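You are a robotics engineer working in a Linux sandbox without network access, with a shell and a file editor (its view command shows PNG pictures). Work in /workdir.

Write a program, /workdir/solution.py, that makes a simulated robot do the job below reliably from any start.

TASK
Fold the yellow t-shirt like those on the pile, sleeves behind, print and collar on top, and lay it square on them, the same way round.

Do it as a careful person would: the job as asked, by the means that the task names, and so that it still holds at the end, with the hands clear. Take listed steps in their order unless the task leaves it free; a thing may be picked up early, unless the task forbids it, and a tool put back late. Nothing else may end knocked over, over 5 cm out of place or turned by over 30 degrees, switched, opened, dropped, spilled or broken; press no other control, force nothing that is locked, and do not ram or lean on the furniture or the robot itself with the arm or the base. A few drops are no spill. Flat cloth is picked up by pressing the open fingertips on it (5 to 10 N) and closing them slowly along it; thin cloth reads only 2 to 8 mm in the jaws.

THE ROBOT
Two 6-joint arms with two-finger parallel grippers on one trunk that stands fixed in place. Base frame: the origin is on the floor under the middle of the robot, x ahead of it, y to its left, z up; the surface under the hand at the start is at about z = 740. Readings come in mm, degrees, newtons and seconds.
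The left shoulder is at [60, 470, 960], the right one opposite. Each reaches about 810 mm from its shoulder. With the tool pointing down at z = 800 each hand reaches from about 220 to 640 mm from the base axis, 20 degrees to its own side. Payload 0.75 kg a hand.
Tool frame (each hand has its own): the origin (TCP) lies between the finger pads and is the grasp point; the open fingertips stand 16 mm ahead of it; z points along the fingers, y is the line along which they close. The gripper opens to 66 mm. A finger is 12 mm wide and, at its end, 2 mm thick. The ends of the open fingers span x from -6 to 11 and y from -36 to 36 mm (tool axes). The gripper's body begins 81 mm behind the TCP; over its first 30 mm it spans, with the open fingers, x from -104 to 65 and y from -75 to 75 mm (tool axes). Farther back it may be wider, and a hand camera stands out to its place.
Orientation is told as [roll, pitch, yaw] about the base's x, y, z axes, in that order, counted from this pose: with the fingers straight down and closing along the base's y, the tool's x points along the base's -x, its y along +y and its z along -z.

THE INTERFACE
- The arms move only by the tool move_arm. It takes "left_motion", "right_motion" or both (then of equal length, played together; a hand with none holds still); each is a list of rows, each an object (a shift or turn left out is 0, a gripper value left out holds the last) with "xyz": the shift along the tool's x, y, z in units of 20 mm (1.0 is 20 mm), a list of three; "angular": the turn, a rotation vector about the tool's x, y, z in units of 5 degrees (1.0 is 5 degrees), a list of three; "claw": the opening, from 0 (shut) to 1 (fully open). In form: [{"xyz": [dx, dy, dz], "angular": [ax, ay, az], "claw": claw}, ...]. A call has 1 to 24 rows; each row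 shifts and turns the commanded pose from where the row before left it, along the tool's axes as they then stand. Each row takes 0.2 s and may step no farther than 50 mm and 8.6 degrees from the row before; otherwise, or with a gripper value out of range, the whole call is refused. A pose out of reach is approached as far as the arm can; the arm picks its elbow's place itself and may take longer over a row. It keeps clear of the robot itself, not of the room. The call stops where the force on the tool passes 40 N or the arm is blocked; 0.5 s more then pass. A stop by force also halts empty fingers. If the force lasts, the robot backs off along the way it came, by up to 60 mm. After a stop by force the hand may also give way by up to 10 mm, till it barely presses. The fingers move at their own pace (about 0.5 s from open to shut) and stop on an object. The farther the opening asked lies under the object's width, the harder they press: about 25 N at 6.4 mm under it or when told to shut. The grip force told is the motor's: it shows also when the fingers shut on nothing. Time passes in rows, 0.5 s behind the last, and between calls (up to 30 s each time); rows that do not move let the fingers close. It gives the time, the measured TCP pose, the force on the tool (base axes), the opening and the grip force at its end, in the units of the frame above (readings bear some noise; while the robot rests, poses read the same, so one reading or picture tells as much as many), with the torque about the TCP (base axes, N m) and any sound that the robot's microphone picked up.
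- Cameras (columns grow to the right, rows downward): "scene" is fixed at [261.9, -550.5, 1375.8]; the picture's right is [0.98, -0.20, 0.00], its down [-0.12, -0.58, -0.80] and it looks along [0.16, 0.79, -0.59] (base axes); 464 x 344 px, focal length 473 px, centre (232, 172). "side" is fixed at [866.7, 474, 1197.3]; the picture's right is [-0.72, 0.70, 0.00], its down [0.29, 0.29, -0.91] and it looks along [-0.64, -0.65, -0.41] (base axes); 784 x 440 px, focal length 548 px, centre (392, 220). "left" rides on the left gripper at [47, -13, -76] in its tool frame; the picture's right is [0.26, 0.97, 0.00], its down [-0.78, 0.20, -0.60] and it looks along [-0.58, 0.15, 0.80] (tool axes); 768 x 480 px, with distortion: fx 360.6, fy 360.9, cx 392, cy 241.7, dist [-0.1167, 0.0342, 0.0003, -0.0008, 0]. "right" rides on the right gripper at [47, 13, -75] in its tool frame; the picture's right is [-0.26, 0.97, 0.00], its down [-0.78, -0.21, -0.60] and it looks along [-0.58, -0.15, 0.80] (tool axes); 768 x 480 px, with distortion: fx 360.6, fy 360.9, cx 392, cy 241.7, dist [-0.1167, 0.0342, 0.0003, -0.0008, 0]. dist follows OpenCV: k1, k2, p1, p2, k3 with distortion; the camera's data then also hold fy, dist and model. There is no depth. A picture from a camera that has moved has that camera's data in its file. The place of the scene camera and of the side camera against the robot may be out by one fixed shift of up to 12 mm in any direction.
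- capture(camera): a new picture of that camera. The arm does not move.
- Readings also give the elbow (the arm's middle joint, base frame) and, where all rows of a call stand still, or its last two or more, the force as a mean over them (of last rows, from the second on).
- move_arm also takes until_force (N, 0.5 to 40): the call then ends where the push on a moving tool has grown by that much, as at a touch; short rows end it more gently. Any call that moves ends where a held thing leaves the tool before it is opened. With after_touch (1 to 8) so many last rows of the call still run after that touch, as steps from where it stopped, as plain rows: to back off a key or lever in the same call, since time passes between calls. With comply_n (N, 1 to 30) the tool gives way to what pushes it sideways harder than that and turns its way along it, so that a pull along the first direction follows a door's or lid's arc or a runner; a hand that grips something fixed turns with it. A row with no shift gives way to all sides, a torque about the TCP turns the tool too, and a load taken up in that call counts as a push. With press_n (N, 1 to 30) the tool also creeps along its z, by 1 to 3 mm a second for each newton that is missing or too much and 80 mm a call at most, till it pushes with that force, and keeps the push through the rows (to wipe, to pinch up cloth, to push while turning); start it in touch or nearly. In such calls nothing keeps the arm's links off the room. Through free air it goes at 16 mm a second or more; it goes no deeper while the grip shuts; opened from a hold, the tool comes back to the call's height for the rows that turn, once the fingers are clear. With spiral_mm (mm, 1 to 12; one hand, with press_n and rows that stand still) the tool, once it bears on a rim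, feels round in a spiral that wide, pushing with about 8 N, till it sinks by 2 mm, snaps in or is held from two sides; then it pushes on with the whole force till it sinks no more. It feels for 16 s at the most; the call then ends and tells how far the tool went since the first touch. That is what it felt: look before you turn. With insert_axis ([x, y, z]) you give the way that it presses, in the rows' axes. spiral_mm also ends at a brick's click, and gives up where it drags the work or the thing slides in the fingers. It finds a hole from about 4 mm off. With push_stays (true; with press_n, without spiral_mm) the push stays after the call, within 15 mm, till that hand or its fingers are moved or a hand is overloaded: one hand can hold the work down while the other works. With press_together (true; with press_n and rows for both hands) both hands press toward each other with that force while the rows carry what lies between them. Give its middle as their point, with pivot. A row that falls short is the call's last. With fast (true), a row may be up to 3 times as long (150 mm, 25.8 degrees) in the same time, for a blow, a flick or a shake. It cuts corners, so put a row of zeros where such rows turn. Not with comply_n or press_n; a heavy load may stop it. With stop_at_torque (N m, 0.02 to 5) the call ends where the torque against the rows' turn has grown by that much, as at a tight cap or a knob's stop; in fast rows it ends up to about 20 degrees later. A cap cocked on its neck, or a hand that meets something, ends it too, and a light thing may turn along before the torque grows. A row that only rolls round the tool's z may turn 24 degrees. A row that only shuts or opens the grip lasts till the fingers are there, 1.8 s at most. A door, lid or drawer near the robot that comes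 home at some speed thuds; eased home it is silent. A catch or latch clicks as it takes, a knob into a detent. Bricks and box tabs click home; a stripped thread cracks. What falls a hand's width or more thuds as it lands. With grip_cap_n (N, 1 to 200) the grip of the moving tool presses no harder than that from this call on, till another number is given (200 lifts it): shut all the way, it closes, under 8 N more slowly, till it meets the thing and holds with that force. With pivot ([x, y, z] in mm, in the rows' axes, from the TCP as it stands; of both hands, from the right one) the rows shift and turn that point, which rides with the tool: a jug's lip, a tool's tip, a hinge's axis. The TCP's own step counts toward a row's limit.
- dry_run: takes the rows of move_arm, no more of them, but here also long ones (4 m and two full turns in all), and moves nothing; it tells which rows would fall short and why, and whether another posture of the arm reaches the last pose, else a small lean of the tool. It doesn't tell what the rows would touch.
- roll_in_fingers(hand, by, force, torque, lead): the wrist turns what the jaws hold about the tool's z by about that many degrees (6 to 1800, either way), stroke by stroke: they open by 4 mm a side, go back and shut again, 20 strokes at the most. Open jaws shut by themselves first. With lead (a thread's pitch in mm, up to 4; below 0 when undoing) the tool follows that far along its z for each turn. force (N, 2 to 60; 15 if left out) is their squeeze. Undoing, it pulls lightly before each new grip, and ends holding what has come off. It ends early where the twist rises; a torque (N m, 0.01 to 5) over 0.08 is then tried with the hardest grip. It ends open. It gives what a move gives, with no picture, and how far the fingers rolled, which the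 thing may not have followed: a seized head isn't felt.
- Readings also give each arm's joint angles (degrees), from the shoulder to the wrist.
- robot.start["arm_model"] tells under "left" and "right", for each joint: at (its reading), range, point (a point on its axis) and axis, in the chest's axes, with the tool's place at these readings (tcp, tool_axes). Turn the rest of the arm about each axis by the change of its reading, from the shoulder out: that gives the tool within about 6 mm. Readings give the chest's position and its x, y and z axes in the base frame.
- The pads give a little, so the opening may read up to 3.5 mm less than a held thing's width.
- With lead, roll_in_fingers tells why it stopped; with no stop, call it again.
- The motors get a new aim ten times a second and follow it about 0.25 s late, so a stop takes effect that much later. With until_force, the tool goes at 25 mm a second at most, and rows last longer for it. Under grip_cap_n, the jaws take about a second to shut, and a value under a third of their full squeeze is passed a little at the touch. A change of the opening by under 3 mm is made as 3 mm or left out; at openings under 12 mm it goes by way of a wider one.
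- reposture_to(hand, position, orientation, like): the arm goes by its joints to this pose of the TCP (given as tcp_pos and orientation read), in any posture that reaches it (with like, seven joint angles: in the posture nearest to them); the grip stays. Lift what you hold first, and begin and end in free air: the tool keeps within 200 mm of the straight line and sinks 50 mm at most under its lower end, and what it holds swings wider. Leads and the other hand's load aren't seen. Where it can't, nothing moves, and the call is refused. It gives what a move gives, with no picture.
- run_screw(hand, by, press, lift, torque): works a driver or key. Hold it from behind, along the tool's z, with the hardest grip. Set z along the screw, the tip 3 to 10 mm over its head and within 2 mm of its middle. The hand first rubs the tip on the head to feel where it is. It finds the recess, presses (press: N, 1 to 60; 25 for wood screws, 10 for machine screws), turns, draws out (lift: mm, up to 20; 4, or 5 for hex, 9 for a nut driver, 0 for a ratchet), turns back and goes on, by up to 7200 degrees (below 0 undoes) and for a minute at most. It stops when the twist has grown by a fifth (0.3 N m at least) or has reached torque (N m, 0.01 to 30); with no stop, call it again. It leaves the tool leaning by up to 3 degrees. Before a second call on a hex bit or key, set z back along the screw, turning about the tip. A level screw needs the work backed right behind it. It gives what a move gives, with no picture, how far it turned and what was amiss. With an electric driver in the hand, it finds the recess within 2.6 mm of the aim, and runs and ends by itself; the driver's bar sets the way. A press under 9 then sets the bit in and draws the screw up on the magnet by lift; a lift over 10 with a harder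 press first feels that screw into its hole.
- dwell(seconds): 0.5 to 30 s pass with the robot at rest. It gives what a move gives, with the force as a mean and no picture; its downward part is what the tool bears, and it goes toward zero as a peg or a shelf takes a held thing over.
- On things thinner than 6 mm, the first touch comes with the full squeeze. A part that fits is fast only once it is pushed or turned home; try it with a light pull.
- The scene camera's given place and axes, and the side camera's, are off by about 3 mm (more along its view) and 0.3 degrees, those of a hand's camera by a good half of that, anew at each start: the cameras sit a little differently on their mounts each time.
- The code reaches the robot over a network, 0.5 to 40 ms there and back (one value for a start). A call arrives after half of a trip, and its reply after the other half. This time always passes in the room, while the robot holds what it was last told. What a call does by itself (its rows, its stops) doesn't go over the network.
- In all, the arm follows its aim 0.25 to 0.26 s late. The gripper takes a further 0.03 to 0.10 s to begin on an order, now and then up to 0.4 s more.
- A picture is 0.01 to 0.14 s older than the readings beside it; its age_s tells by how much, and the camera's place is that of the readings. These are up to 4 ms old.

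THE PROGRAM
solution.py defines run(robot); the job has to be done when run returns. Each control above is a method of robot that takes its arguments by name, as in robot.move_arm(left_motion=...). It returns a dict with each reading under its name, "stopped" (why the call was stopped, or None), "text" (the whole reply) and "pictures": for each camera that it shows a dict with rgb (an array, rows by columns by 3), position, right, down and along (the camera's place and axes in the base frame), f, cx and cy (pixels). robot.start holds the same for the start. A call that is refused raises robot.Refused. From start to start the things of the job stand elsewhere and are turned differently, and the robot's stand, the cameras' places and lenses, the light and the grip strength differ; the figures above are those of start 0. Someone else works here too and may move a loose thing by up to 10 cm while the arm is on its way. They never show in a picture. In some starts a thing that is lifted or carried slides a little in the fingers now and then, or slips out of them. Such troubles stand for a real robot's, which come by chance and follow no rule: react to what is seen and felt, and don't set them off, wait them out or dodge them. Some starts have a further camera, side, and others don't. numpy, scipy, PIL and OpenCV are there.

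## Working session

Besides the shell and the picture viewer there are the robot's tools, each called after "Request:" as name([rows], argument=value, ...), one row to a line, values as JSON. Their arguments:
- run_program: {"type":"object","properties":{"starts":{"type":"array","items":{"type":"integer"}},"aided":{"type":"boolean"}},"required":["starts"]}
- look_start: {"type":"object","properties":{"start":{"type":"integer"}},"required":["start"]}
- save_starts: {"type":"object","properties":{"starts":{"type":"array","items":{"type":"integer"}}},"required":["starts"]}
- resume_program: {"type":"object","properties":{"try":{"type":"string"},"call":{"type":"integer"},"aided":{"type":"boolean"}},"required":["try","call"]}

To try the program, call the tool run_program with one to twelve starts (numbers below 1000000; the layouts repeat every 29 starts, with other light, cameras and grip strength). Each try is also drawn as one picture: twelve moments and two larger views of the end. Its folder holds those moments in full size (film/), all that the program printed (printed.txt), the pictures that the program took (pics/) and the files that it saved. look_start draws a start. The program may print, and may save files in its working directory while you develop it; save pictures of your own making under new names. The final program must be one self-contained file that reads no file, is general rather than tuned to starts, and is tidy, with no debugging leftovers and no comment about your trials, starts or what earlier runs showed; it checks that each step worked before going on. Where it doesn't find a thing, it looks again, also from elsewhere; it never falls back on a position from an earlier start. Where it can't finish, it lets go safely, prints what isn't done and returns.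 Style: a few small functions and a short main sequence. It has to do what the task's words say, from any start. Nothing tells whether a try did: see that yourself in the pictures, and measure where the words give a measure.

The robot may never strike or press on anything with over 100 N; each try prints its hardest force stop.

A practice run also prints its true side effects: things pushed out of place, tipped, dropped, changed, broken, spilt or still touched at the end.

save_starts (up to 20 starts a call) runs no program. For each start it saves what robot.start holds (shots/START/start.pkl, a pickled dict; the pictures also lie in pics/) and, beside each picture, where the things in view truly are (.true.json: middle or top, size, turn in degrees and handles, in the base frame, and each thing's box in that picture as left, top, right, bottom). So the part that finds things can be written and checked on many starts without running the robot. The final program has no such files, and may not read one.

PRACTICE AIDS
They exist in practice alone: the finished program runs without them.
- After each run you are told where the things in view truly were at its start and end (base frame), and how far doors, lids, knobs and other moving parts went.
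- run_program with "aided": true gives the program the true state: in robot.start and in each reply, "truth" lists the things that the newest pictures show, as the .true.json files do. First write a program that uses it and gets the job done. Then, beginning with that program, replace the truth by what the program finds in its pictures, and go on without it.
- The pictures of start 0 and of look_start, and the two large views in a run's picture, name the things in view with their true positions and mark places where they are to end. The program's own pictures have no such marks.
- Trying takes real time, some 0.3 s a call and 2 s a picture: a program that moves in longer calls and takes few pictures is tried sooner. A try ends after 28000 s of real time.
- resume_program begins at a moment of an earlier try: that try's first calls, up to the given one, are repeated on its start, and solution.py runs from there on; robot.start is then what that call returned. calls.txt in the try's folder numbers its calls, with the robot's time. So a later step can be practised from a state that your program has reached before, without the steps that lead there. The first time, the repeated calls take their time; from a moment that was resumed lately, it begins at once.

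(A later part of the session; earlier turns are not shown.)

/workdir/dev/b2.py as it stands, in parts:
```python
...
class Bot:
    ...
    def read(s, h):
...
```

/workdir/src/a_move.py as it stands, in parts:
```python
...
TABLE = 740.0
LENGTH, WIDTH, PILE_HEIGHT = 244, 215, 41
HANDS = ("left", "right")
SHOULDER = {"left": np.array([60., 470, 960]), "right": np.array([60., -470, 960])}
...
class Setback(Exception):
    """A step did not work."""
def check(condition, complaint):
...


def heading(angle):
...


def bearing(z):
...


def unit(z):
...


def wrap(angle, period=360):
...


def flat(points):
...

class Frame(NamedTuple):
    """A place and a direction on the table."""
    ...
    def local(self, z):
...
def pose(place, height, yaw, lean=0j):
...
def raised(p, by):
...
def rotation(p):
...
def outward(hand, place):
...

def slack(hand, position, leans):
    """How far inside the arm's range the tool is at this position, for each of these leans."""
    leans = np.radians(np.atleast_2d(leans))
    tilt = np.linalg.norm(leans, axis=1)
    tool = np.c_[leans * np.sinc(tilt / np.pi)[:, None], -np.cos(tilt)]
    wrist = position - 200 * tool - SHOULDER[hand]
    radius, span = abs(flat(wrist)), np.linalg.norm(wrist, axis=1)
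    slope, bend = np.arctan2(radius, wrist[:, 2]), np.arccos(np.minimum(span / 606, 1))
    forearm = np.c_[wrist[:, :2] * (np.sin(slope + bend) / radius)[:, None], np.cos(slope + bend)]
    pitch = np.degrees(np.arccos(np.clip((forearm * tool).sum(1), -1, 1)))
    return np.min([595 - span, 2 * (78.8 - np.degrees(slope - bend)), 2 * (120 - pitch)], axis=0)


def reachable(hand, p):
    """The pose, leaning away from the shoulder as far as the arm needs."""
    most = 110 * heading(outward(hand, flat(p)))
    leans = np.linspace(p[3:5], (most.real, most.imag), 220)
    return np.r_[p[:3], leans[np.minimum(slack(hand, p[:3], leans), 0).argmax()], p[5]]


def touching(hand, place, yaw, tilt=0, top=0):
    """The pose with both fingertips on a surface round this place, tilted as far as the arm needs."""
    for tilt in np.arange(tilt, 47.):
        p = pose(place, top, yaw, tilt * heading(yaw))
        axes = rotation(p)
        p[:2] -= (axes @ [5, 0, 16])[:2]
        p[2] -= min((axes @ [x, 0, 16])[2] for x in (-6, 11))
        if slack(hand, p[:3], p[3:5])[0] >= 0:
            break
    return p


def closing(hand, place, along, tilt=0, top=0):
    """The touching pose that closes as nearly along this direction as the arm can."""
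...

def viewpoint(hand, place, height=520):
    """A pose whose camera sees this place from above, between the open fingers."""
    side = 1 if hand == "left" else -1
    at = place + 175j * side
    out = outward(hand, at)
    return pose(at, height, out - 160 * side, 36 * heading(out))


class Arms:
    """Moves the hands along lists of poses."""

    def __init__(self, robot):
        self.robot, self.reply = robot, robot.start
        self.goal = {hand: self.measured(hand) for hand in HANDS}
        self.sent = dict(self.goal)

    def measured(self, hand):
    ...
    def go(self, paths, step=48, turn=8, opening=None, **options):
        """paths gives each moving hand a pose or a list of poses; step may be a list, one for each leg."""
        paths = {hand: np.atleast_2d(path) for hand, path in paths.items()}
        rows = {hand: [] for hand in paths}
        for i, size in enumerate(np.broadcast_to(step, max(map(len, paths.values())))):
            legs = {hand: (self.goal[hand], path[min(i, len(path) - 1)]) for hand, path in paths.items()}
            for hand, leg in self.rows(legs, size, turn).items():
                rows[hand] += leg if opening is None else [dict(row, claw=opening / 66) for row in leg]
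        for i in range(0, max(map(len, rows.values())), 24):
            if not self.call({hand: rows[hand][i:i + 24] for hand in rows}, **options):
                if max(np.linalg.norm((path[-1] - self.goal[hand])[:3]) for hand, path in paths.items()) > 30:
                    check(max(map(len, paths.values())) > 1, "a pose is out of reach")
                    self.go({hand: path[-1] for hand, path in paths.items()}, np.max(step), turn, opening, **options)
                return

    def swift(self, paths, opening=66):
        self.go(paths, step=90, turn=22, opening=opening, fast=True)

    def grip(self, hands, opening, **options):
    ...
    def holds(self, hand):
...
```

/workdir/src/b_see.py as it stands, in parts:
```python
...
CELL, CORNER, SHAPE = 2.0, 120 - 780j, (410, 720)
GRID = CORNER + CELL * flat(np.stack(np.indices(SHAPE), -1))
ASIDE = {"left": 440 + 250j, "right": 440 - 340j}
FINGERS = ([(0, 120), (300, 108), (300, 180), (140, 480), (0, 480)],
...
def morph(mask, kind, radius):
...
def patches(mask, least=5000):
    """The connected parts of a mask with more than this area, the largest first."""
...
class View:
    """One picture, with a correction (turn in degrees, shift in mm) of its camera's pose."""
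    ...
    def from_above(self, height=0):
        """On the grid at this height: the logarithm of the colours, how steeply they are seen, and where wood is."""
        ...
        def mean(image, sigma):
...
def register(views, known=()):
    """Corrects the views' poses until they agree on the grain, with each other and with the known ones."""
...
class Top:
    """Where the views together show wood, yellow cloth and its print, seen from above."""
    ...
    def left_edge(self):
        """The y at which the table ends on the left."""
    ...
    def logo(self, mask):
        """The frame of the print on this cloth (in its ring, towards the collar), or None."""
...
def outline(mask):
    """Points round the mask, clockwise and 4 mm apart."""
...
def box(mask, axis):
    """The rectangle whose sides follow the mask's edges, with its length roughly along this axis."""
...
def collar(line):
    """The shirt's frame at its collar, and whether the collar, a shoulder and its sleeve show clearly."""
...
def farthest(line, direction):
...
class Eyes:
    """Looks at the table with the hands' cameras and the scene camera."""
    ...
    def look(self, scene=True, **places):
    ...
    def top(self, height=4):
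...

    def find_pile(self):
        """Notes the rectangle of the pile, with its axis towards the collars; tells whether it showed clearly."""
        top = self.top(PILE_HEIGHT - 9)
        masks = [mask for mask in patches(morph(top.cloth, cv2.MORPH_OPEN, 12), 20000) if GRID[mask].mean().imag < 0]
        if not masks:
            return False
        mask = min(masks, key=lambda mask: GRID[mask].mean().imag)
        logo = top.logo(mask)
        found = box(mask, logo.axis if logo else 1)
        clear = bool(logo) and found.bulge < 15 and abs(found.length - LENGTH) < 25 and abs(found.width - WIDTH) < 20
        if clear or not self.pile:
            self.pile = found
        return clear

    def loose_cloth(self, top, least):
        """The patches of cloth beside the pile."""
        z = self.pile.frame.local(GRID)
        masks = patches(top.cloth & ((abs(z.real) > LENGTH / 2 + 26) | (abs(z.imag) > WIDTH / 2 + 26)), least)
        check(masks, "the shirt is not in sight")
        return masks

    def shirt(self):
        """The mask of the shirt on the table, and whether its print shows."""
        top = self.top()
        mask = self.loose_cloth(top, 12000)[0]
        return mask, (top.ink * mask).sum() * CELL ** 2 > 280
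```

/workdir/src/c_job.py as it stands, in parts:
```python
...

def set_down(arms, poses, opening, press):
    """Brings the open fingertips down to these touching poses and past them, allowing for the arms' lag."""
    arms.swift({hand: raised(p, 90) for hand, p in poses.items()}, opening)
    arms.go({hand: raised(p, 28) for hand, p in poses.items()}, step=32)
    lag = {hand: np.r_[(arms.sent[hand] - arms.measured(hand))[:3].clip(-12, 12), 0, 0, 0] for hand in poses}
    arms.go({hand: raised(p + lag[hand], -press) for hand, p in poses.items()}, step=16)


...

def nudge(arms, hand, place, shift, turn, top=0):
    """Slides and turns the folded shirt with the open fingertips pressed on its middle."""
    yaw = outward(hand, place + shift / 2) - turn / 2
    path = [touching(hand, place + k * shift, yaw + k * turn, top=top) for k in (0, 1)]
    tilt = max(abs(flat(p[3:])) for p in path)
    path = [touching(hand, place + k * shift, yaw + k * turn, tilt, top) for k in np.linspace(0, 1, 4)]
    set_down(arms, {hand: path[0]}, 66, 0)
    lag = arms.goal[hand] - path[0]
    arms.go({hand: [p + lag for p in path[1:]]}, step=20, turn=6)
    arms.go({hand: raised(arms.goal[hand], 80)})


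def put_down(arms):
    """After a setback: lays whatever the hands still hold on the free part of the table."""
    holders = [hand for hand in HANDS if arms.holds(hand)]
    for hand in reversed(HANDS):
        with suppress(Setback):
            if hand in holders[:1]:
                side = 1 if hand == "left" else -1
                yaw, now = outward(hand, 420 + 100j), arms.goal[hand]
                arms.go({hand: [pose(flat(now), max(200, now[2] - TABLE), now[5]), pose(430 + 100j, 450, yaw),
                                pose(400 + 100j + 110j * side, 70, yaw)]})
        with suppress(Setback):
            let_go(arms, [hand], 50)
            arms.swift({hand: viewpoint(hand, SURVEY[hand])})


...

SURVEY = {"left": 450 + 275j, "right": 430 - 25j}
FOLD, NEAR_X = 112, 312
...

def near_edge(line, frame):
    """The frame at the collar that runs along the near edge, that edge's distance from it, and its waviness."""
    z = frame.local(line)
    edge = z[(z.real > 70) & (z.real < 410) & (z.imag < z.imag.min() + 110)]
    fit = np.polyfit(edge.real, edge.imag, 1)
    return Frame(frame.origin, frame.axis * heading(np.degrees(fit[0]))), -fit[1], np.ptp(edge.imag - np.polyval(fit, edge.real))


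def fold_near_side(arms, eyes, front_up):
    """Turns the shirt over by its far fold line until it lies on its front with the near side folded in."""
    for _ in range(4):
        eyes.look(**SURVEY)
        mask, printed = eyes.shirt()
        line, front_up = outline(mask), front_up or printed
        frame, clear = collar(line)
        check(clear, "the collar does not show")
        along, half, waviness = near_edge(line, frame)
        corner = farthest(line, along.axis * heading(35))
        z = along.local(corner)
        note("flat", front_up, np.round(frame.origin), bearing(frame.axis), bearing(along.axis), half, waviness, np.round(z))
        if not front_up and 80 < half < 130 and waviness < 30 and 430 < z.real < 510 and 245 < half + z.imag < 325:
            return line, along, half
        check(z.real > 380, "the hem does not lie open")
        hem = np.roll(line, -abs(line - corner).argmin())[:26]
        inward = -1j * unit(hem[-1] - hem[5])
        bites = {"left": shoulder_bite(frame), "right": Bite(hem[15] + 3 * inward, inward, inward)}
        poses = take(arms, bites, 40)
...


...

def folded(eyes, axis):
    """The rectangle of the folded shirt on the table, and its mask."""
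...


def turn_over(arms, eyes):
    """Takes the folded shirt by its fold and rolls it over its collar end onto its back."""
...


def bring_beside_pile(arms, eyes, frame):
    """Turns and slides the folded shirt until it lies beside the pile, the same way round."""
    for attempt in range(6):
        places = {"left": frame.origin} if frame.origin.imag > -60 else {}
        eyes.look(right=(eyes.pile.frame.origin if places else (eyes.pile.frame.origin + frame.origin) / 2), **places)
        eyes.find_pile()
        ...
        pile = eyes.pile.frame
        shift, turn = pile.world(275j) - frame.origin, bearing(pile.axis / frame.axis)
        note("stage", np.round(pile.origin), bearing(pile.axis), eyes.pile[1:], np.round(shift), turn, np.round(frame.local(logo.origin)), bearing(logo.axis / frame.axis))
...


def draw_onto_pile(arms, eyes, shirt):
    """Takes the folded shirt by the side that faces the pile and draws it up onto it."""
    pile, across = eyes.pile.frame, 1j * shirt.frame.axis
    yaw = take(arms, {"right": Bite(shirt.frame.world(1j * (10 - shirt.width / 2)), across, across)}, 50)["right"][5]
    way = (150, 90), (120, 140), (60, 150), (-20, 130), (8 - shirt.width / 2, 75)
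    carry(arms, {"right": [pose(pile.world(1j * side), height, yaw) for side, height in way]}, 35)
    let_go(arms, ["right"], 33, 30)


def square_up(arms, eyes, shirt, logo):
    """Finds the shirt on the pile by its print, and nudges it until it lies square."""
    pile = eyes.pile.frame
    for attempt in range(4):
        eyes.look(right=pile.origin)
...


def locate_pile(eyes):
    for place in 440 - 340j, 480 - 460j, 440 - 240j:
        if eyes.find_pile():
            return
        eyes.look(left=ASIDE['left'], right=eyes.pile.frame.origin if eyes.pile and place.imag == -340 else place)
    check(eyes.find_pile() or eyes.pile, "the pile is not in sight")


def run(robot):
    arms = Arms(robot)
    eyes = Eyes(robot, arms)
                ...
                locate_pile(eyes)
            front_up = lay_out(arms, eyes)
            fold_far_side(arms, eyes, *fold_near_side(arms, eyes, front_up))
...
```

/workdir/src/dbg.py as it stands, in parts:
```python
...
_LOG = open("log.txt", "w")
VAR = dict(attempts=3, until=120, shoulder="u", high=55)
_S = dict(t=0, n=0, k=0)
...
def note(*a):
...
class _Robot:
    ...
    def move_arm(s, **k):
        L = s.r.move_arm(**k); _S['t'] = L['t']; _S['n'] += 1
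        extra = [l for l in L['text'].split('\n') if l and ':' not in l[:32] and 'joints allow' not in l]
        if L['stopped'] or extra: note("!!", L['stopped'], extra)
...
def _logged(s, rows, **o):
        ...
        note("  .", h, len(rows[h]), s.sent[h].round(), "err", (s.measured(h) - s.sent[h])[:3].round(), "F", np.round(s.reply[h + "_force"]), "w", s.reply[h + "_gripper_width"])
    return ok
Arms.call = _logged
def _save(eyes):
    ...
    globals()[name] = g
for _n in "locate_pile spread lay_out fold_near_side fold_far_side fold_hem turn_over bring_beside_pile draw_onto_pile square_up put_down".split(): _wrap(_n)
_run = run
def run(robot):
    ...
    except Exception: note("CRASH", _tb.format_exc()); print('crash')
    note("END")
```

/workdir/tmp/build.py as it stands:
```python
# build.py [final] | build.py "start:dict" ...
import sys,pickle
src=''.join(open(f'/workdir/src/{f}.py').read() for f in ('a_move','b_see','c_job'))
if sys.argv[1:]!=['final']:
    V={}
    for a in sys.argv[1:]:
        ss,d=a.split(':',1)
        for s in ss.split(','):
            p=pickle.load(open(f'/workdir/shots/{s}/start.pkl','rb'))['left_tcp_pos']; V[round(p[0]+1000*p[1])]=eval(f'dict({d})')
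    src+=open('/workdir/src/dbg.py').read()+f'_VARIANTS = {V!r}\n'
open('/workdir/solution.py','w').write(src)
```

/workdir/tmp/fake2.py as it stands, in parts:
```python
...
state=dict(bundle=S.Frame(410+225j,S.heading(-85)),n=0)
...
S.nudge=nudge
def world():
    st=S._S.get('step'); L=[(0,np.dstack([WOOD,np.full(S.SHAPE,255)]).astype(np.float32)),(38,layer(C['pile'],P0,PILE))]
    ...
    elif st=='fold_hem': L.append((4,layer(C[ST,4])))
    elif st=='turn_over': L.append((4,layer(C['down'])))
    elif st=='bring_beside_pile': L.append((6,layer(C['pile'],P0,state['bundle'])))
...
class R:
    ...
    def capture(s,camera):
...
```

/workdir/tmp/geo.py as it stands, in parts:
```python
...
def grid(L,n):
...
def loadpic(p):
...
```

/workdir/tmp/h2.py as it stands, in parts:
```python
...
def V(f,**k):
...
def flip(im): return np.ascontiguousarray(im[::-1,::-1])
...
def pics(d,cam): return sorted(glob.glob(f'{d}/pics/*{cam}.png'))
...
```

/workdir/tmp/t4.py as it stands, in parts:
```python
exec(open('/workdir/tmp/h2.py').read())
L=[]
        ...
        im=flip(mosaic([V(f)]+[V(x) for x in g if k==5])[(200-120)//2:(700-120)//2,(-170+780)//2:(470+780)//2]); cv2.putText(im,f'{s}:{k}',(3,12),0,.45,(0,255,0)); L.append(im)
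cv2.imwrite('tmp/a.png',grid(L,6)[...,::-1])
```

```bash
cd /workdir && cp -r src src_027 && python3 - <<'E'
import re
def sub(f,a,b,n=1):
    s=open(f).read(); assert s.count(a)>=1,(f,a); open(f,'w').write(s.replace(a,b) if n==0 else s.replace(a,b,n))
f='src/a_move.py'
s=open(f).read()
i,j=s.index('def slack'),s.index('def touching')
s=s[:i]+'''def slack(hand, position, leans):
    """How far inside the arm's range the tool is at this position, for each of these leans."""
    leans = np.radians(np.atleast_2d(leans))
    tilt = np.linalg.norm(leans, axis=1)
    tool = np.c_[leans * np.sinc(tilt / np.pi)[:, None], -np.cos(tilt)]
    wrist = position - 200 * tool - SHOULDER[hand]
    radius, span = abs(flat(wrist)), np.linalg.norm(wrist, axis=1)
    slope, bend = np.arctan2(radius, wrist[:, 2]), np.arccos(np.minimum(span / 606, 1))
    along = (tool[:, 2] + 1j * (flat(tool) / unit(flat(wrist))).real) * np.exp(-1j * (slope + bend))
    pitch = np.degrees(np.arccos(np.clip(along.real, -1, 1)))
    return np.min([595 - span, 2 * (78.8 - np.degrees(slope - bend)), 2 * (120 - pitch), 100 * along.imag - 12], axis=0)


def reachable(hand, p):
    """The pose, leaning more or less far away from the shoulder as the arm needs."""
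    out = heading(outward(hand, flat(p)))
    leans = np.linspace([p[3:5]] * 2, np.outer((110, -10), (out.real, out.imag)), 220).reshape(-1, 2)
    return np.r_[p[:3], leans[np.minimum(slack(hand, p[:3], leans), 0).argmax()], p[5]]


'''+s[j:]
open(f,'w').write(s)
sub(f,'''        """paths gives each moving hand a pose or a list of poses; step may be a list, one for each leg."""''','''        """paths gives each moving hand a pose or a list of poses; step may be a list, one for each leg."""''')
sub(f,'''rows[hand] += leg if opening is None else [dict(row, claw=opening / 66) for row in leg]''','''rows[hand] += leg if opening is None else [dict(row, claw=opening[hand] / 66) for row in leg]''')
sub(f,'''    def swift(self, paths, opening=66):
        self.go(paths, step=90, turn=22, opening=opening, fast=True)''','''    def swift(self, paths, opening=None):
        self.go(paths, step=90, turn=22, opening=opening or dict.fromkeys(paths, 66), fast=True)''')
E
cat > tmp/t5.py <<'E'
exec(open('/workdir/tmp/h2.py').read())
CAM={'left':([47,-13,-76],[.26,.97,0],[-.78,.2,-.6],[-.58,.15,.8]),'right':([47,13,-75],[-.26,.97,0],[-.78,-.21,-.6],[-.58,-.15,.8])}
c=loadpic('runs/027_start2/pics/002_left.png'); L=[]
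for place,h in ((450+225j,520),(500+130j,520),(560+150j,520),(520+150j,580),(600+100j,520),(430+100j,520)):
    p=reachable('left',viewpoint('left',place,h)); R=rotation(p); o,r,d,a=[R@np.array(x,float) for x in CAM['left']]
    v=View('left',dict(c,position=p[:3]+o,right=r,down=d,along=a)); st=v.from_above()[1]
    im=cv2.imread('runs/027_start17/top05_lay_out.png'); im[st==0]//=4
    im=flip(im[20:350,225:670]); cv2.putText(im,f'{place} {h} {p[3:5]}',(3,12),0,.42,(0,255,0)); L.append(im)
cv2.imwrite('tmp/a.png',cv2.resize(grid(L,3),None,fx=.8,fy=.8))
for y in (250,320,363,430,490): print(y,reachable('left',pose(312+1j*y,24,-90,25)))
print(reachable('left',pose(517-145j,270,-90,-42j)))
for s in (0,1,2,9,11,13,16,17,19,22,23,25):
    d=f'runs/027_start{s}'; fx=[V(f'{d}/pics/000_{n}.png') for n in ('scene','side') if os.path.exists(f'{d}/pics/000_{n}.png')]
    vs=[V(pics(d,n)[1]) for n in HANDS]; register(fx+vs); vs.append(fx[0]); top=Top(vs,32,Top(vs).left_edge()); o=f'{s}: '
    for m in patches(morph(top.cloth,cv2.MORPH_OPEN,12),20000):
        if GRID[m].mean().imag<0:
            lg=top.logo(m); b=box(m,lg.axis if lg else 1); o+=f'{np.round(b.frame.origin)} {bearing(b.frame.axis):.0f} {np.round(b[1:])} logo {lg and (np.round(b.frame.local(lg.origin)), round(bearing(lg.axis/b.frame.axis)))} | '
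    print(o)
E
python3 tmp/t5.py
```

```text
250 [312. 250. 764.  25.   0. -90.]
320 [312.  320.  764.   19.2   0.9 -90. ]
363 [312.  363.  764.   16.3   1.  -90. ]
430 [312.  430.  764.   13.2   0.5 -90. ]
490 [312.  490.  764.   12.9  -0.3 -90. ]
[ 517.  -145.  1010.    30.3  -63.3  -90. ]
0: (574-472j) 26 [219. 208.  10.] logo (np.complex128(-10+7j), -2) | 
1: (503-261j) 31 [257. 210.  13.] logo (np.complex128(-13+8j), 1) | 
2: (462-465j) -11 [232. 138.  19.] logo (np.complex128(-4-28j), -19) | 
9: (513-435j) -22 [230. 208.   4.] logo (np.complex128(-5+8j), -2) | (872-658j) 11 [ 89. 246.  14.] logo None | 
11: (479-409j) -15 [235. 183.  18.] logo (np.complex128(-5-5j), 0) | 
13: (770-582j) 5 [254. 255.  84.] logo None | (404-294j) -21 [235. 246.  22.] logo (np.complex128(-7+26j), 5) | 
16: (408-286j) 16 [231. 208.   2.] logo (np.complex128(-4+8j), 2) | 
17: (429-473j) -9 [231. 133.  22.] logo (np.complex128(-5-31j), -19) | 
19: (577-321j) 12 [232. 211.  23.] logo (np.complex128(-2+9j), -2) | 
22: (421-436j) -4 [242. 150.  15.] logo (np.complex128(-7-41j), -1) | 
23: 
25: (390-224j) -9 [234. 213.   1.] logo (np.complex128(-6+10j), 0) | (760-600j) 2 [239. 197.  92.] logo None | 
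```

View /workdir/tmp/a.png

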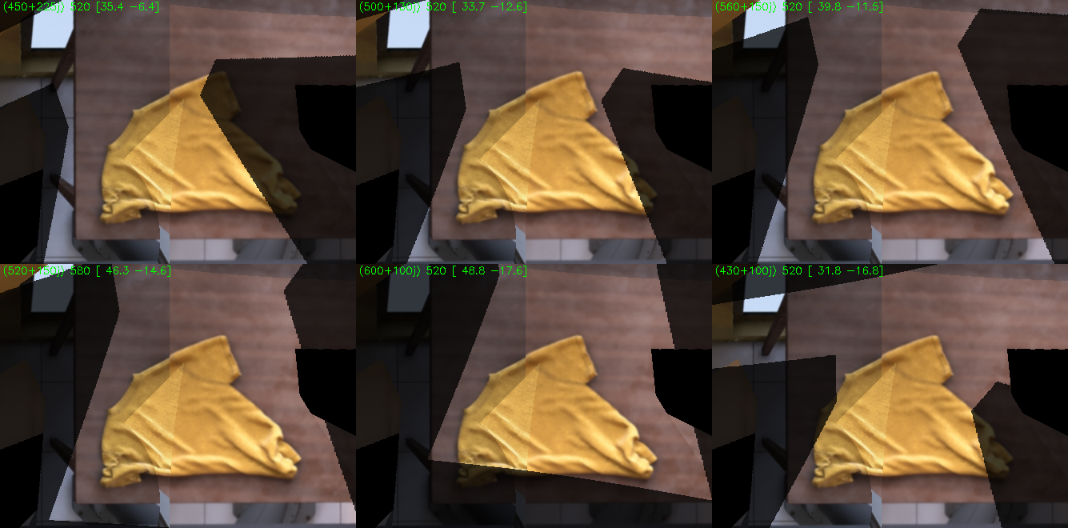

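```bash
cd /workdir && python3 - <<'E'
def sub(f,a,b,n=1):
    s=open(f).read(); assert s.count(a)>=1,(f,a); open(f,'w').write(s.replace(a,b) if n==0 else s.replace(a,b,n))
def cut(f,a,b,new):
    s=open(f).read(); i=s.index(a); j=s.index(b,i) if b else len(s); open(f,'w').write(s[:i]+new+s[j:])
f='src/a_move.py'
cut(f,'def viewpoint','class Arms','''def viewpoint(hand, place):
    """A pose whose camera sees this place from above, between the open fingers."""
    side = 1 if hand == "left" else -1
    at = complex(np.clip(place.real + 90, 480, 600), np.clip(place.imag + 175 * side, -660, 660))
    out = outward(hand, at)
    return pose(at, 530, out - 160 * side, 36 * heading(out))


''')
f='src/b_see.py'
sub(f,'ASIDE = {"left": 440 + 250j, "right": 440 - 340j}','ASIDE = {"left": 440 + 250j, "right": 460 - 370j}')
cut(f,'    def find_pile','    def shirt','''    def find_pile(self):
        """Notes the rectangle of the pile, with its axis towards the collars; tells whether it showed clearly."""
        top = self.top(PILE_HEIGHT - 9)
        found = [(box(mask, logo.axis), mask) for mask in patches(morph(top.cloth, cv2.MORPH_OPEN, 12), 20000)
                 for logo in [top.logo(mask)] if logo and logo.origin.imag < 0]
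        if not found:
            return False
        pile = min((pile for pile, _ in found), key=lambda pile: pile.frame.origin.imag)
        clear = pile.bulge < 10 and abs(pile.length - LENGTH + 10) < 18 and abs(pile.width - WIDTH + 5) < 15
        if clear or not self.pile:
            self.pile = pile
        return clear

    def loose_cloth(self, top, least):
        """The patches of cloth on the table beside the pile."""
        z = self.pile.frame.local(GRID)
        beside = ((abs(z.real) > LENGTH / 2 + 26) | (abs(z.imag) > WIDTH / 2 + 26)) & (z.imag > -WIDTH / 2)
        masks = patches(top.cloth & beside & (GRID.real < 790), least)
        check(masks, "the shirt is not in sight")
        return masks

''')
sub(f,'''        found = [(box(mask, logo.axis), mask) for mask in patches(morph(top.cloth, cv2.MORPH_OPEN, 12), 20000)''','''        found = [box(mask, logo.axis) for mask in patches(morph(top.cloth, cv2.MORPH_OPEN, 12), 20000)''')
sub(f,'min((pile for pile, _ in found), key','min(found, key')
E
cat > tmp/t5.py <<'E'
exec(open('/workdir/tmp/h2.py').read())
CAM={'left':([47,-13,-76],[.26,.97,0],[-.78,.2,-.6],[-.58,.15,.8]),'right':([47,13,-75],[-.26,.97,0],[-.78,-.21,-.6],[-.58,-.15,.8])}
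L=[]
for hand,place,f in (('left',450+275j,'19/top06_fold_near_side'),('right',430-25j,'19/top06_fold_near_side'),('left',450+170j,'19/top06_fold_near_side'),('right',460-370j,'22/top02_locate_pile'),('right',580-320j,'19/top02_locate_pile'),('right',420-480j,'22/top02_locate_pile'),('right',390-218j,'25/top01_locate_pile'),('right',450-200j,'19/top11_bring_beside_pile'),('left',430+0j,'19/top10_bring_beside_pile')):
    c=loadpic(f'runs/027_start2/pics/000_{hand}.png')
    p=reachable(hand,viewpoint(hand,place)); R=rotation(p); o,r,d,a=[R@np.array(x,float) for x in CAM[hand]]
    v=View(hand,dict(c,position=p[:3]+o,right=r,down=d,along=a)); st=v.from_above()[1]
    im=cv2.imread(f'runs/027_start{f}.png'); im[st==0]//=4
    im=flip(im[10:350,20:670]); cv2.putText(im,f'{hand} {place} {p[3:5]}',(3,16),0,.6,(0,255,0)); L.append(im)
cv2.imwrite('tmp/a.png',cv2.resize(grid(L,3),None,fx=.6,fy=.6))
E
python3 tmp/t5.py
```

```text
(no output)
```

View /workdir/tmp/a.png

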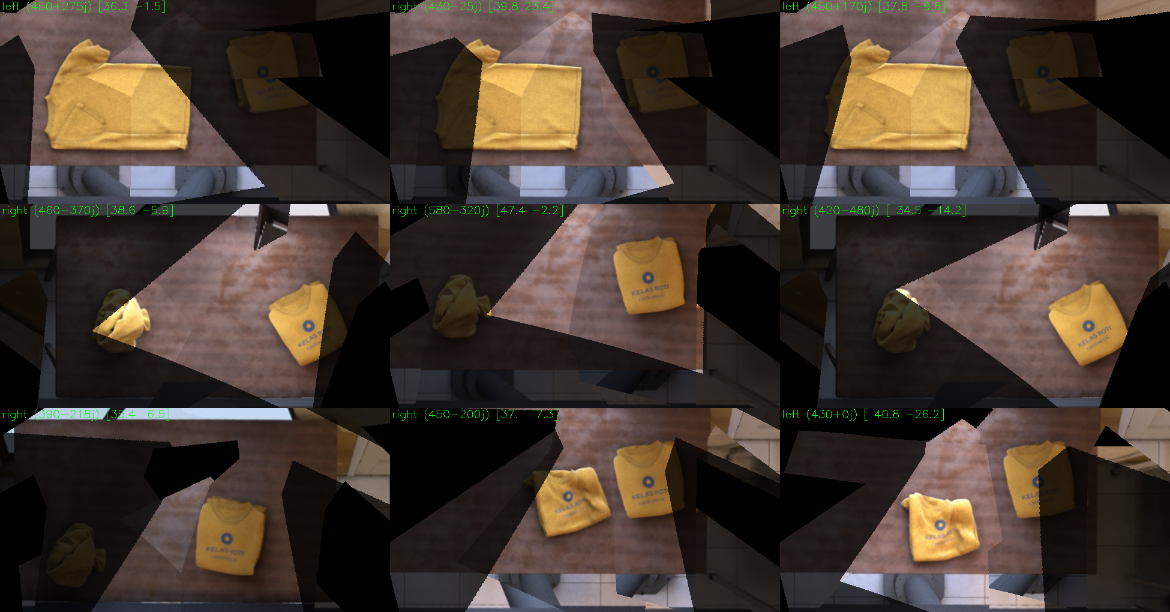

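```bash
cd /workdir && cat > tmp/ed.py <<'E'
def sub(f,a,b,n=1):
    s=open(f).read(); assert s.count(a)>=1,(f,a); open(f,'w').write(s.replace(a,b) if n==0 else s.replace(a,b,n))
def cut(f,a,b,new):
    s=open(f).read(); i=s.index(a); j=s.index(b,i) if b else len(s); open(f,'w').write(s[:i]+new+s[j:])
A,B,C,D=(f'/workdir/src/{n}.py' for n in ('a_move','b_see','c_job','dbg'))
E
python3 - <<'E'
exec(open('/workdir/tmp/ed.py').read())
sub(A,'np.clip(place.imag + 175 * side, -660, 660)','np.clip(place.imag + 215 * side, -690, 690)')
sub(B,'ASIDE = {"left": 440 + 250j, "right": 460 - 370j}','ASIDE = {"left": 440 + 230j, "right": 460 - 420j}')
cut(C,'def set_down','def nudge','''def set_down(arms, poses, openings, press):
    """Brings the open fingertips down to these touching poses and past them, allowing for the arms' lag."""
    arms.swift({hand: raised(p, 90) for hand, p in poses.items()}, openings)
    arms.go({hand: raised(p, 28) for hand, p in poses.items()}, step=32)
    lag = {hand: np.r_[(arms.sent[hand] - arms.measured(hand))[:3].clip(-12, 12), 0, 0, 0] for hand in poses}
    arms.go({hand: raised(p + lag[hand], -press) for hand, p in poses.items()}, step=16)


class Bite(NamedTuple):
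    """Where the jaws are centred, the direction in which they close, the way into the cloth, and their opening."""
    place: complex
    along: complex
    inward: complex
    opening: float
    tilt: float = 0


def take(arms, bites, top=0):
    """Pinches the cloth with each hand; one that comes up empty tries again farther in."""
    poses, empty = {}, list(bites)
    for attempt in range(3):
        for hand in empty:
            bite = bites[hand]
            poses[hand] = closing(hand, bite.place + 8 * attempt * bite.inward, bite.along, bite.tilt, top)
        set_down(arms, {hand: poses[hand] for hand in empty}, {hand: bites[hand].opening for hand in empty}, 3 + 2 * attempt)
        arms.grip(empty, 0, grip_cap_n=25)
        empty = [hand for hand in bites if not arms.holds(hand)]
        if not empty:
            return poses
    raise Setback("the fingers found no hold on the cloth")


def carry(arms, paths, step=48):
    arms.go(paths, step)
    check(all(map(arms.holds, paths)), "the cloth slipped out of the fingers")


def let_go(arms, hands, away, opening=28):
    """Opens the fingers, draws them out of the cloth by this shift and lifts them."""
    arms.grip(hands, opening)
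    arms.go({hand: [arms.goal[hand] + [away.real, away.imag, up, 0, 0, 0] for up in (28, 95)] for hand in hands}, step=[25, 40])


def lay(arms, ends, yaws, drop, starts):
    """Lifts the shirt by both hands, sets its lower edge down far off and draws it flat towards the robot."""
    lift, draw = {}, {}
    for hand, end, yaw, x in zip(HANDS, ends, yaws, starts):
        now, far = arms.goal[hand], complex(x, end.imag)
        lift[hand] = [pose(flat(now), max(160, now[2] - TABLE), now[5]),
                      pose((flat(now) + far) / 2 - 40, drop + 20, yaw, 10), pose(far, drop + 45, yaw, 20)]
        draw[hand] = [pose(far, drop + 15, yaw, 20), pose(end + 60, 85, yaw, 22), pose(end, 24, yaw, 22)]
    carry(arms, lift)
    carry(arms, draw)


''')
sub(C,'set_down(arms, {hand: path[0]}, 66, 0)','set_down(arms, {hand: path[0]}, None, 0)')
sub(C,'let_go(arms, [hand], 50)','let_go(arms, [hand], 0j, 50)')
cut(C,'SURVEY = {','def near_edge','''SURVEY = {"left": 450 + 235j, "right": 430 + 0j}
FOLD, NEAR_X = 114, 308


def hem_place(eyes, wanted):
    """The y nearest to the wanted one at which the hem stays clear of the pile."""
    corners = eyes.pile.frame.world((np.array([1, -1]) * LENGTH + 1j * WIDTH) / 2)
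    return max(wanted, corners.imag.max() + 30)


def loose_end(mask, side):
    """A bite on the corner of the shirt that sticks out to this side (1 is left, -1 right)."""
    line, middle = outline(mask), GRID[mask].mean()
    line = line[abs(line - flat(SHOULDER["left"])) < 715]
    check(len(line), "the shirt is out of reach")
    end = line[(.6 * abs(line - middle) + .4 * ((line - middle) / heading(105 * side)).real).argmax()]
    line = line[abs(line - end) < 75]
    out = unit(line.mean() - middle) * heading(25 * side)
    return Bite(farthest(line, out) - 23 * out, 1j * out, -out, 52)


def shoulder_bite(frame):
    return Bite(frame.world(50 + 1j * FOLD), 1j * frame.axis, frame.axis, 40)


def spread(arms, eyes, side):
    """Hangs the shirt from a loose end and lays it out between that and its lowest corner, which stays held."""
    take(arms, {"left": loose_end(eyes.shirt()[0], side)})
    arms.swift({"right": viewpoint("right", SURVEY["right"])})
    carry(arms, {"left": [pose(400 + 100j, 260, -47), pose(400 + 30j, 630, -52, 70 * heading(-52))]})
    carry(arms, {"left": [pose(400 + 70j, 450, -50, 60 * heading(-50)), pose(400 + 260j, 340, -32, 40 * heading(-32))]})
    eyes.look(scene=False, right=SURVEY["right"])
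    cloth = [GRID[mask] for mask in eyes.loose_cloth(eyes.top(), 1500)]
    cloth = np.concatenate([part for part in cloth if part.imag.max() > 60] or cloth)
    end = cloth.imag.min()
    note("tail", end)
    check(end < 170, "the shirt's lowest corner is not on the table")
    take(arms, {"right": Bite(cloth[abs(cloth.imag - end - 17) < 8].mean(), 1, 1j, 52)})
    y, span = hem_place(eyes, -170), min(535, 505 - end)
    lay(arms, (NEAR_X + 1j * (y + span), NEAR_X + 1j * y), (-90, 90), 300, (660, 660))
    let_go(arms, ["left"], 0j, 66)
    return y


def lay_out(arms, eyes, side):
    """Lays the shirt flat with its collar to the left; tells whether its front is up."""
    for _ in range(4):
        eyes.look(left=480 + 1j * (spread(arms, eyes, side) + 290))
        mask, printed = eyes.shirt()
        frame, clear = collar(outline(mask))
        note("diagonal", clear, printed, bearing(frame.axis), mask.sum() * CELL ** 2)
        if clear and abs(bearing(frame.axis * heading(120))) < 50 and mask.sum() * CELL ** 2 > 90000:
            yaw = take(arms, {"left": shoulder_bite(frame)})["left"][5] - bearing(frame.axis) - 90
            y = hem_place(eyes, -70 if printed else -130)
            lay(arms, (NEAR_X + 20 + 1j * (y + 410), NEAR_X + 1j * y), (yaw, 90), 400, (780, 690))
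            let_go(arms, HANDS, -28 + 0j)
            return not printed
        let_go(arms, ["right"], 0j)
        eyes.look(**SURVEY)
        side = -1
    raise Setback("the collar did not come to lie open")


''')
cut(C,'''        bites = {"left": shoulder_bite(frame), "right"''','def folded','''        closes, deep, opening = VAR["hem"]
        bites = {"left": shoulder_bite(frame), "right": Bite(hem[15] + deep * inward, inward * closes, inward, opening)}
        poses = take(arms, bites)
        yaws = poses["left"][5] - bearing(frame.axis) - 90, poses["right"][5] - bearing(-inward) - 90
        gathered = deep + (opening / 2 if closes == 1 else 5)
        y = hem_place(eyes, -70 if front_up else -130) + gathered - 8
        lay(arms, (NEAR_X + 1j * (y + 438 - gathered), NEAR_X + 1j * y), yaws, 365, (790, 690))
        let_go(arms, HANDS, -28 + 0j)
        front_up = not front_up
    raise Setback("the near side did not fold straight")


def fold_far_side(arms, eyes, line, frame, half):
    """Carries the far sleeve and the far corner of the hem over onto the back."""
    fold = 2 * np.clip(half, 103, 113) - half
    outs = {"left": frame.axis * heading(105), "right": frame.axis * heading(45)}
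    corners = {hand: farthest(line, out) for hand, out in outs.items()}
    poses = take(arms, {hand: Bite(corners[hand] - 8 * out, out, -out, 40) for hand, out in outs.items()})
    paths = {}
    for hand, height, yaw in ("left", VAR["high"], -90), ("right", 28, 90):
        z = frame.local(corners[hand] - 22 * outs[hand])
        radius = z.imag - fold
        reach = radius - .4 * (height - 20) if hand == "left" else radius + 6
        paths[hand] = [pose(frame.world(complex(z.real, fold + (radius - reach + (radius + reach) * np.cos(k * np.pi)) / 2)),
                            26 + k * (height - 26) + .6 * radius * np.sin(k * np.pi),
                            poses[hand][5] + k * (yaw - poses[hand][5]), 45j * k * frame.axis) for k in np.linspace(.2, 1, 5)]
    carry(arms, paths)
    let_go(arms, HANDS, -45j * frame.axis, 34)


def fold_hem(arms, eyes):
    """Draws the strip in by its hem and drops the hem on the shoulders."""
    eyes.look(**SURVEY)
    mask = eyes.shirt()[0]
    frame, length, width, bulge = strip = box(mask, 1j)
    note("strip", np.round(frame.origin), bearing(frame.axis), strip[1:])
    check(420 < length < 510 and 170 < width < 250 and bulge < 45, "the sides are not folded square")
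    z = frame.local(outline(mask))
    sides = z.imag[abs(z.real + length / 2 - 25) < 15]
    axis = frame.axis
    poses = take(arms, {"left": Bite(frame.world(complex(13 - length / 2, sides.min() + 13)), 1j * axis, axis * heading(45), 44, 44),
                        "right": Bite(frame.world(complex(13 - length / 2, sides.max() - 13)), 1j * axis, axis * heading(-45), 44, 35)})
    way = (-10, 120), (-90, 250), (-15, 215), (70, 170), (125, 115), (VAR["ahead"], VAR["drop"])
    paths = {}
    for hand, side, sag, tilts in ("left", -1, 15, (45, 55, 50, 50, 55, 55)), ("right", 1, 5, (35, 40, 30, 25, 20, 20)):
        start = frame.world(complex(25 - length / 2, frame.local(flat(poses[hand])).imag + 4 * side))
        paths[hand] = [pose(start + ahead * axis, height + sag * (height > 200), bearing(side * axis), tilt * side * axis)
                       for (ahead, height), tilt in zip(way, tilts)]
    carry(arms, paths, 35)
    let_go(arms, HANDS, 25 * axis, 40)


''')
cut(C,'def turn_over','def bring_beside','''def peel(arms, eyes, shirt):
    """Takes the folded shirt by its fold and rolls it over its collar end onto its back."""
    frame, length, *_ = shirt
    fold = frame.world(-length / 2)
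    yaw = take(arms, {"left": Bite(fold + 10 * frame.axis, frame.axis, frame.axis, 46)})["left"][5]
    way = (-10, 70, 0), (-40, 150, 0), (40, 170, 10), (150, 170, 20), (235, 150, 25), (305, 90, 30), (355, 40, 30)
    carry(arms, {"left": [pose(fold + ahead * frame.axis, height, yaw, -lean * frame.axis) for ahead, height, lean in way]}, 35)
    let_go(arms, ["left"], 35 * frame.axis, 33)
    return Frame(fold + 240 * frame.axis, -frame.axis)


def stage(pile):
    """Where the folded shirt waits to be drawn onto the pile."""
    towards = np.clip(bearing(pile.axis), *np.degrees(np.arcsin(np.clip((pile.origin.real - [540, 380]) / 280, -1, 1))))
    towards = np.clip(towards, bearing(pile.axis) - 20, bearing(pile.axis) + 20)
    return Frame(pile.origin + 275j * heading(towards) / np.cos(np.radians(towards) - np.angle(pile.axis)), pile.axis)


def swing_round(arms, eyes, shirt):
    """Lifts the folded shirt by both shoulders, turns it and lays it on its back, the same way round as the pile."""
    frame, length, width, _ = shirt
    sides = {"left": -1, "right": 1}
    poses = take(arms, {hand: Bite(frame.world(complex(length / 2 - 30, side * (width / 2 - 20))), frame.axis * heading(VAR["corner"] * side),
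                                   -frame.axis * heading(45 * side), 58, VAR["tilt"]) for hand, side in sides.items()})
    half, goal = width / 2 - 24, stage(eyes.pile.frame)
    for place in np.linspace(goal.origin, 400 + 1j * max(goal.origin.imag, -20), 20):
        goal = Frame(place, goal.axis)
        if all(abs(goal.world(100 - 1j * side * half) - flat(SHOULDER[hand])) < 690 for hand, side in sides.items()):
            break
    turn = wrap(bearing(-goal.axis / frame.axis))
    hang = frame.world(length / 2 - 170)
    way = [(frame.world(length / 2 - back), height, 0) for back, height in ((45, 90), (120, 200), (170, 285))]
    way += [(hang + k * (goal.world(-110) - hang), 285, k) for k in (.25, .5, .75, 1)]
    way += [(goal.world(ahead), height, 1) for ahead, height in ((-105, 225), (-10, 160), (65, 85), (100, 42))]
    paths = {hand: [] for hand in HANDS}
    for hand, side in sides.items():
        for place, height, k in way:
            out = 1j * side * frame.axis * heading(k * turn)
            paths[hand].append(pose(place + half * out, height, poses[hand][5] + k * turn, -20 * out))
    carry(arms, paths, 32)
    let_go(arms, HANDS, 25 * goal.axis, 40)
    return goal


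def turn_over(arms, eyes):
    eyes.look(left=430 + 60j)
    shirt = folded(eyes, 1j)[0]
    if VAR["stop"] == "bundle":
        raise _Enough
    if VAR["turn"] == "peel":
        return peel(arms, eyes, shirt)
    if VAR["turn"] == "first":
        nudge(arms, "left", shirt.frame.origin, 430 + 30j - shirt.frame.origin, 90)
        eyes.look(left=430 + 30j)
        shirt = folded(eyes, -1)[0]
    return swing_round(arms, eyes, shirt)


''')
sub(C,'shift, turn = pile.world(275j) - frame.origin,','shift, turn = stage(pile).origin - frame.origin,')
sub(C,'''eyes.look(right=(eyes.pile.frame.origin if places else (eyes.pile.frame.origin + frame.origin) / 2), **places)''','''eyes.look(right=eyes.pile.frame.origin + (0 if places else 40j), **places)''')
sub(C,'places = {"left": frame.origin} if frame.origin.imag > -60 else {}','places = {"left": frame.origin + 60j} if frame.origin.imag > -120 else {}')
cut(C,'def draw_onto_pile','def square_up','''def draw_onto_pile(arms, eyes, shirt):
    """Takes the folded shirt by the side that faces the pile and draws it up onto it."""
    pile, across = eyes.pile.frame, 1j * shirt.frame.axis
    back = unit(shirt.frame.origin - pile.origin)
    along = -np.clip((back / across).imag / (back / across).real, -.45, .45) * -shirt.width / 2
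    yaw = take(arms, {"right": Bite(shirt.frame.world(complex(along, 12 - shirt.width / 2)), across, across, 56)})["right"][5]
    end = pile.world(complex(along, 8 - shirt.width / 2))
    way = (250, 90, 0), (220, 140, 5), (160, 150, 10), (80, 130, 20), (0, 75, 30)
    carry(arms, {"right": [pose(end + before * back, height, yaw, lean * across) for before, height, lean in way]}, 35)
    let_go(arms, ["right"], -35 * across, 33)


''')
cut(C,'def locate_pile','def run','''def locate_pile(eyes):
    for place in 480 - 480j, 440 - 280j, 520 - 380j:
        if eyes.find_pile():
            return
        eyes.look(left=ASIDE["left"], right=eyes.pile.frame.origin if eyes.pile else place)
    check(eyes.find_pile() or eyes.pile, "the pile is not in sight")


''')
sub(C,'front_up = lay_out(arms, eyes)','front_up = lay_out(arms, eyes, 1 if attempt else -1)')
sub(D,'VAR = dict(attempts=3, until=120, shoulder="u", high=55)','VAR = dict(attempts=3, until=120, cap=1e9, high=45, hem=(1, 14, 60), ahead=160, drop=70, stop=None, turn="direct", corner=45, tilt=0, shots=False)')
sub(D,'''        extra = [l''','''        if L['t'] > VAR['cap']: raise _Enough
        extra = [l''')
sub(D,'''def run(robot):
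    key''','''def resumed(robot):
    r = _Robot(robot); r.start = dict(robot.start, pictures={})
    for n in "scene", "side":
        try: r.start['pictures'][n] = r.capture(n)['pictures'][n]
        except Exception: pass
    arms = Arms(r); eyes = Eyes(r, arms); locate_pile(eyes)
    try: exec(open('/workdir/src/exp.py').read(), globals(), dict(arms=arms, eyes=eyes, robot=r))
    except Setback as e: print('Setback', e)
def run(robot):
    note("clock", _time.strftime('%H:%M:%S'))
    if robot.start.get('t', 0) > 1:
        try: resumed(robot)
        except _Enough: pass
        except Exception: note("CRASH", _tb.format_exc()); print('crash')
        return note("END", _time.strftime('%H:%M:%S'))
    key''')
sub(D,'''    note("END")''','''    note("END", _time.strftime('%H:%M:%S'))''')
sub(D,"fold_hem turn_over","fold_hem turn_over swing_round peel")
sub(D,'''    return ok
''','''    if VAR['shots'] and any(map(s.holds, HANDS)) or VAR['shots'] == 2: s.robot.capture('scene'); s.robot.capture('side')
    return ok
''')
E
cat > src/exp.py <<'E'
VAR.update(shots=True)
fold_hem(arms, eyes)
shirt, logo = bring_beside_pile(arms, eyes, turn_over(arms, eyes))
draw_onto_pile(arms, eyes, shirt)
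eyes.look(right=eyes.pile.frame.origin)
E
sed -i 's/for hand in HANDS/for hand in HANDS/' src/c_job.py; sed -i "s/elif st=='turn_over'/elif st in('turn_over','swing_round')/" tmp/fake2.py
python3 - <<'E'
s=open('/workdir/tmp/fake2.py').read()
if 'sw=S.swing_round' not in s:
    s=s.replace("def world():","sw=S.swing_round\ndef swing(*a):\n    g=sw(*a); state['bundle']=g; return g\nS.swing_round=swing\ndef world():")
open('/workdir/tmp/fake2.py','w').write(s)
E
python3 tmp/build.py && python3 tmp/fake2.py 24 583-320j 12; grep -v "  \. \|LOOK" tmp/f/log.txt | cut -c1-190 | head -70
```

```text
The shirt lies folded on the pile.
0s #0 clock 17:18:29
0s #0 VAR {'attempts': 3, 'until': 120, 'cap': 1000000000.0, 'high': 45, 'hem': (1, 14, 60), 'ahead': 160, 'drop': 70, 'stop': None, 'turn': 'direct', 'corner': 45, 'tilt': 0, 'shots': False
2s #3 STEP locate_pile
2s #3 left edge 480.0
2s #3 STEP lay_out
2s #3 STEP spread
16s #12 tail 4.0
32s #23 diagonal True False -133.9 109572.0
48s #31 STEP fold_near_side
49s #35 flat True (411+348j) -84.8 -92.0 116.1 8.8 (463+157j)
67s #47 flat True (411+348j) -84.8 -92.0 116.1 8.8 (463+157j)
85s #59 flat False (410+421j) -89.2 -89.5 90.6 7.3 (480+184j)
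85s #59 STEP fold_far_side
96s #66 STEP fold_hem
97s #70 strip (426+178j) 90.6 (472.2 203.1 5.8)
109s #77 STEP turn_over
112s #80 bundle (418+121j) 87.9 (219.5 223.7 30.5)
112s #80 STEP swing_round
129s #88 STEP bring_beside_pile
132s #92 bundle (529-52j) 12.5 (229.6 203.3 1.7)
132s #92 stage (584-318j) 12.9 (231.1 205.4 1.7) (-7+2j) 0.4 (-2+9j) 1.5
132s #92 STEP draw_onto_pile
142s #99 STEP square_up
144s #102 on pile (4+7j) 6.3
152s #110 on pile (-2-4j) 2.4
152s #110 END 17:18:57
```

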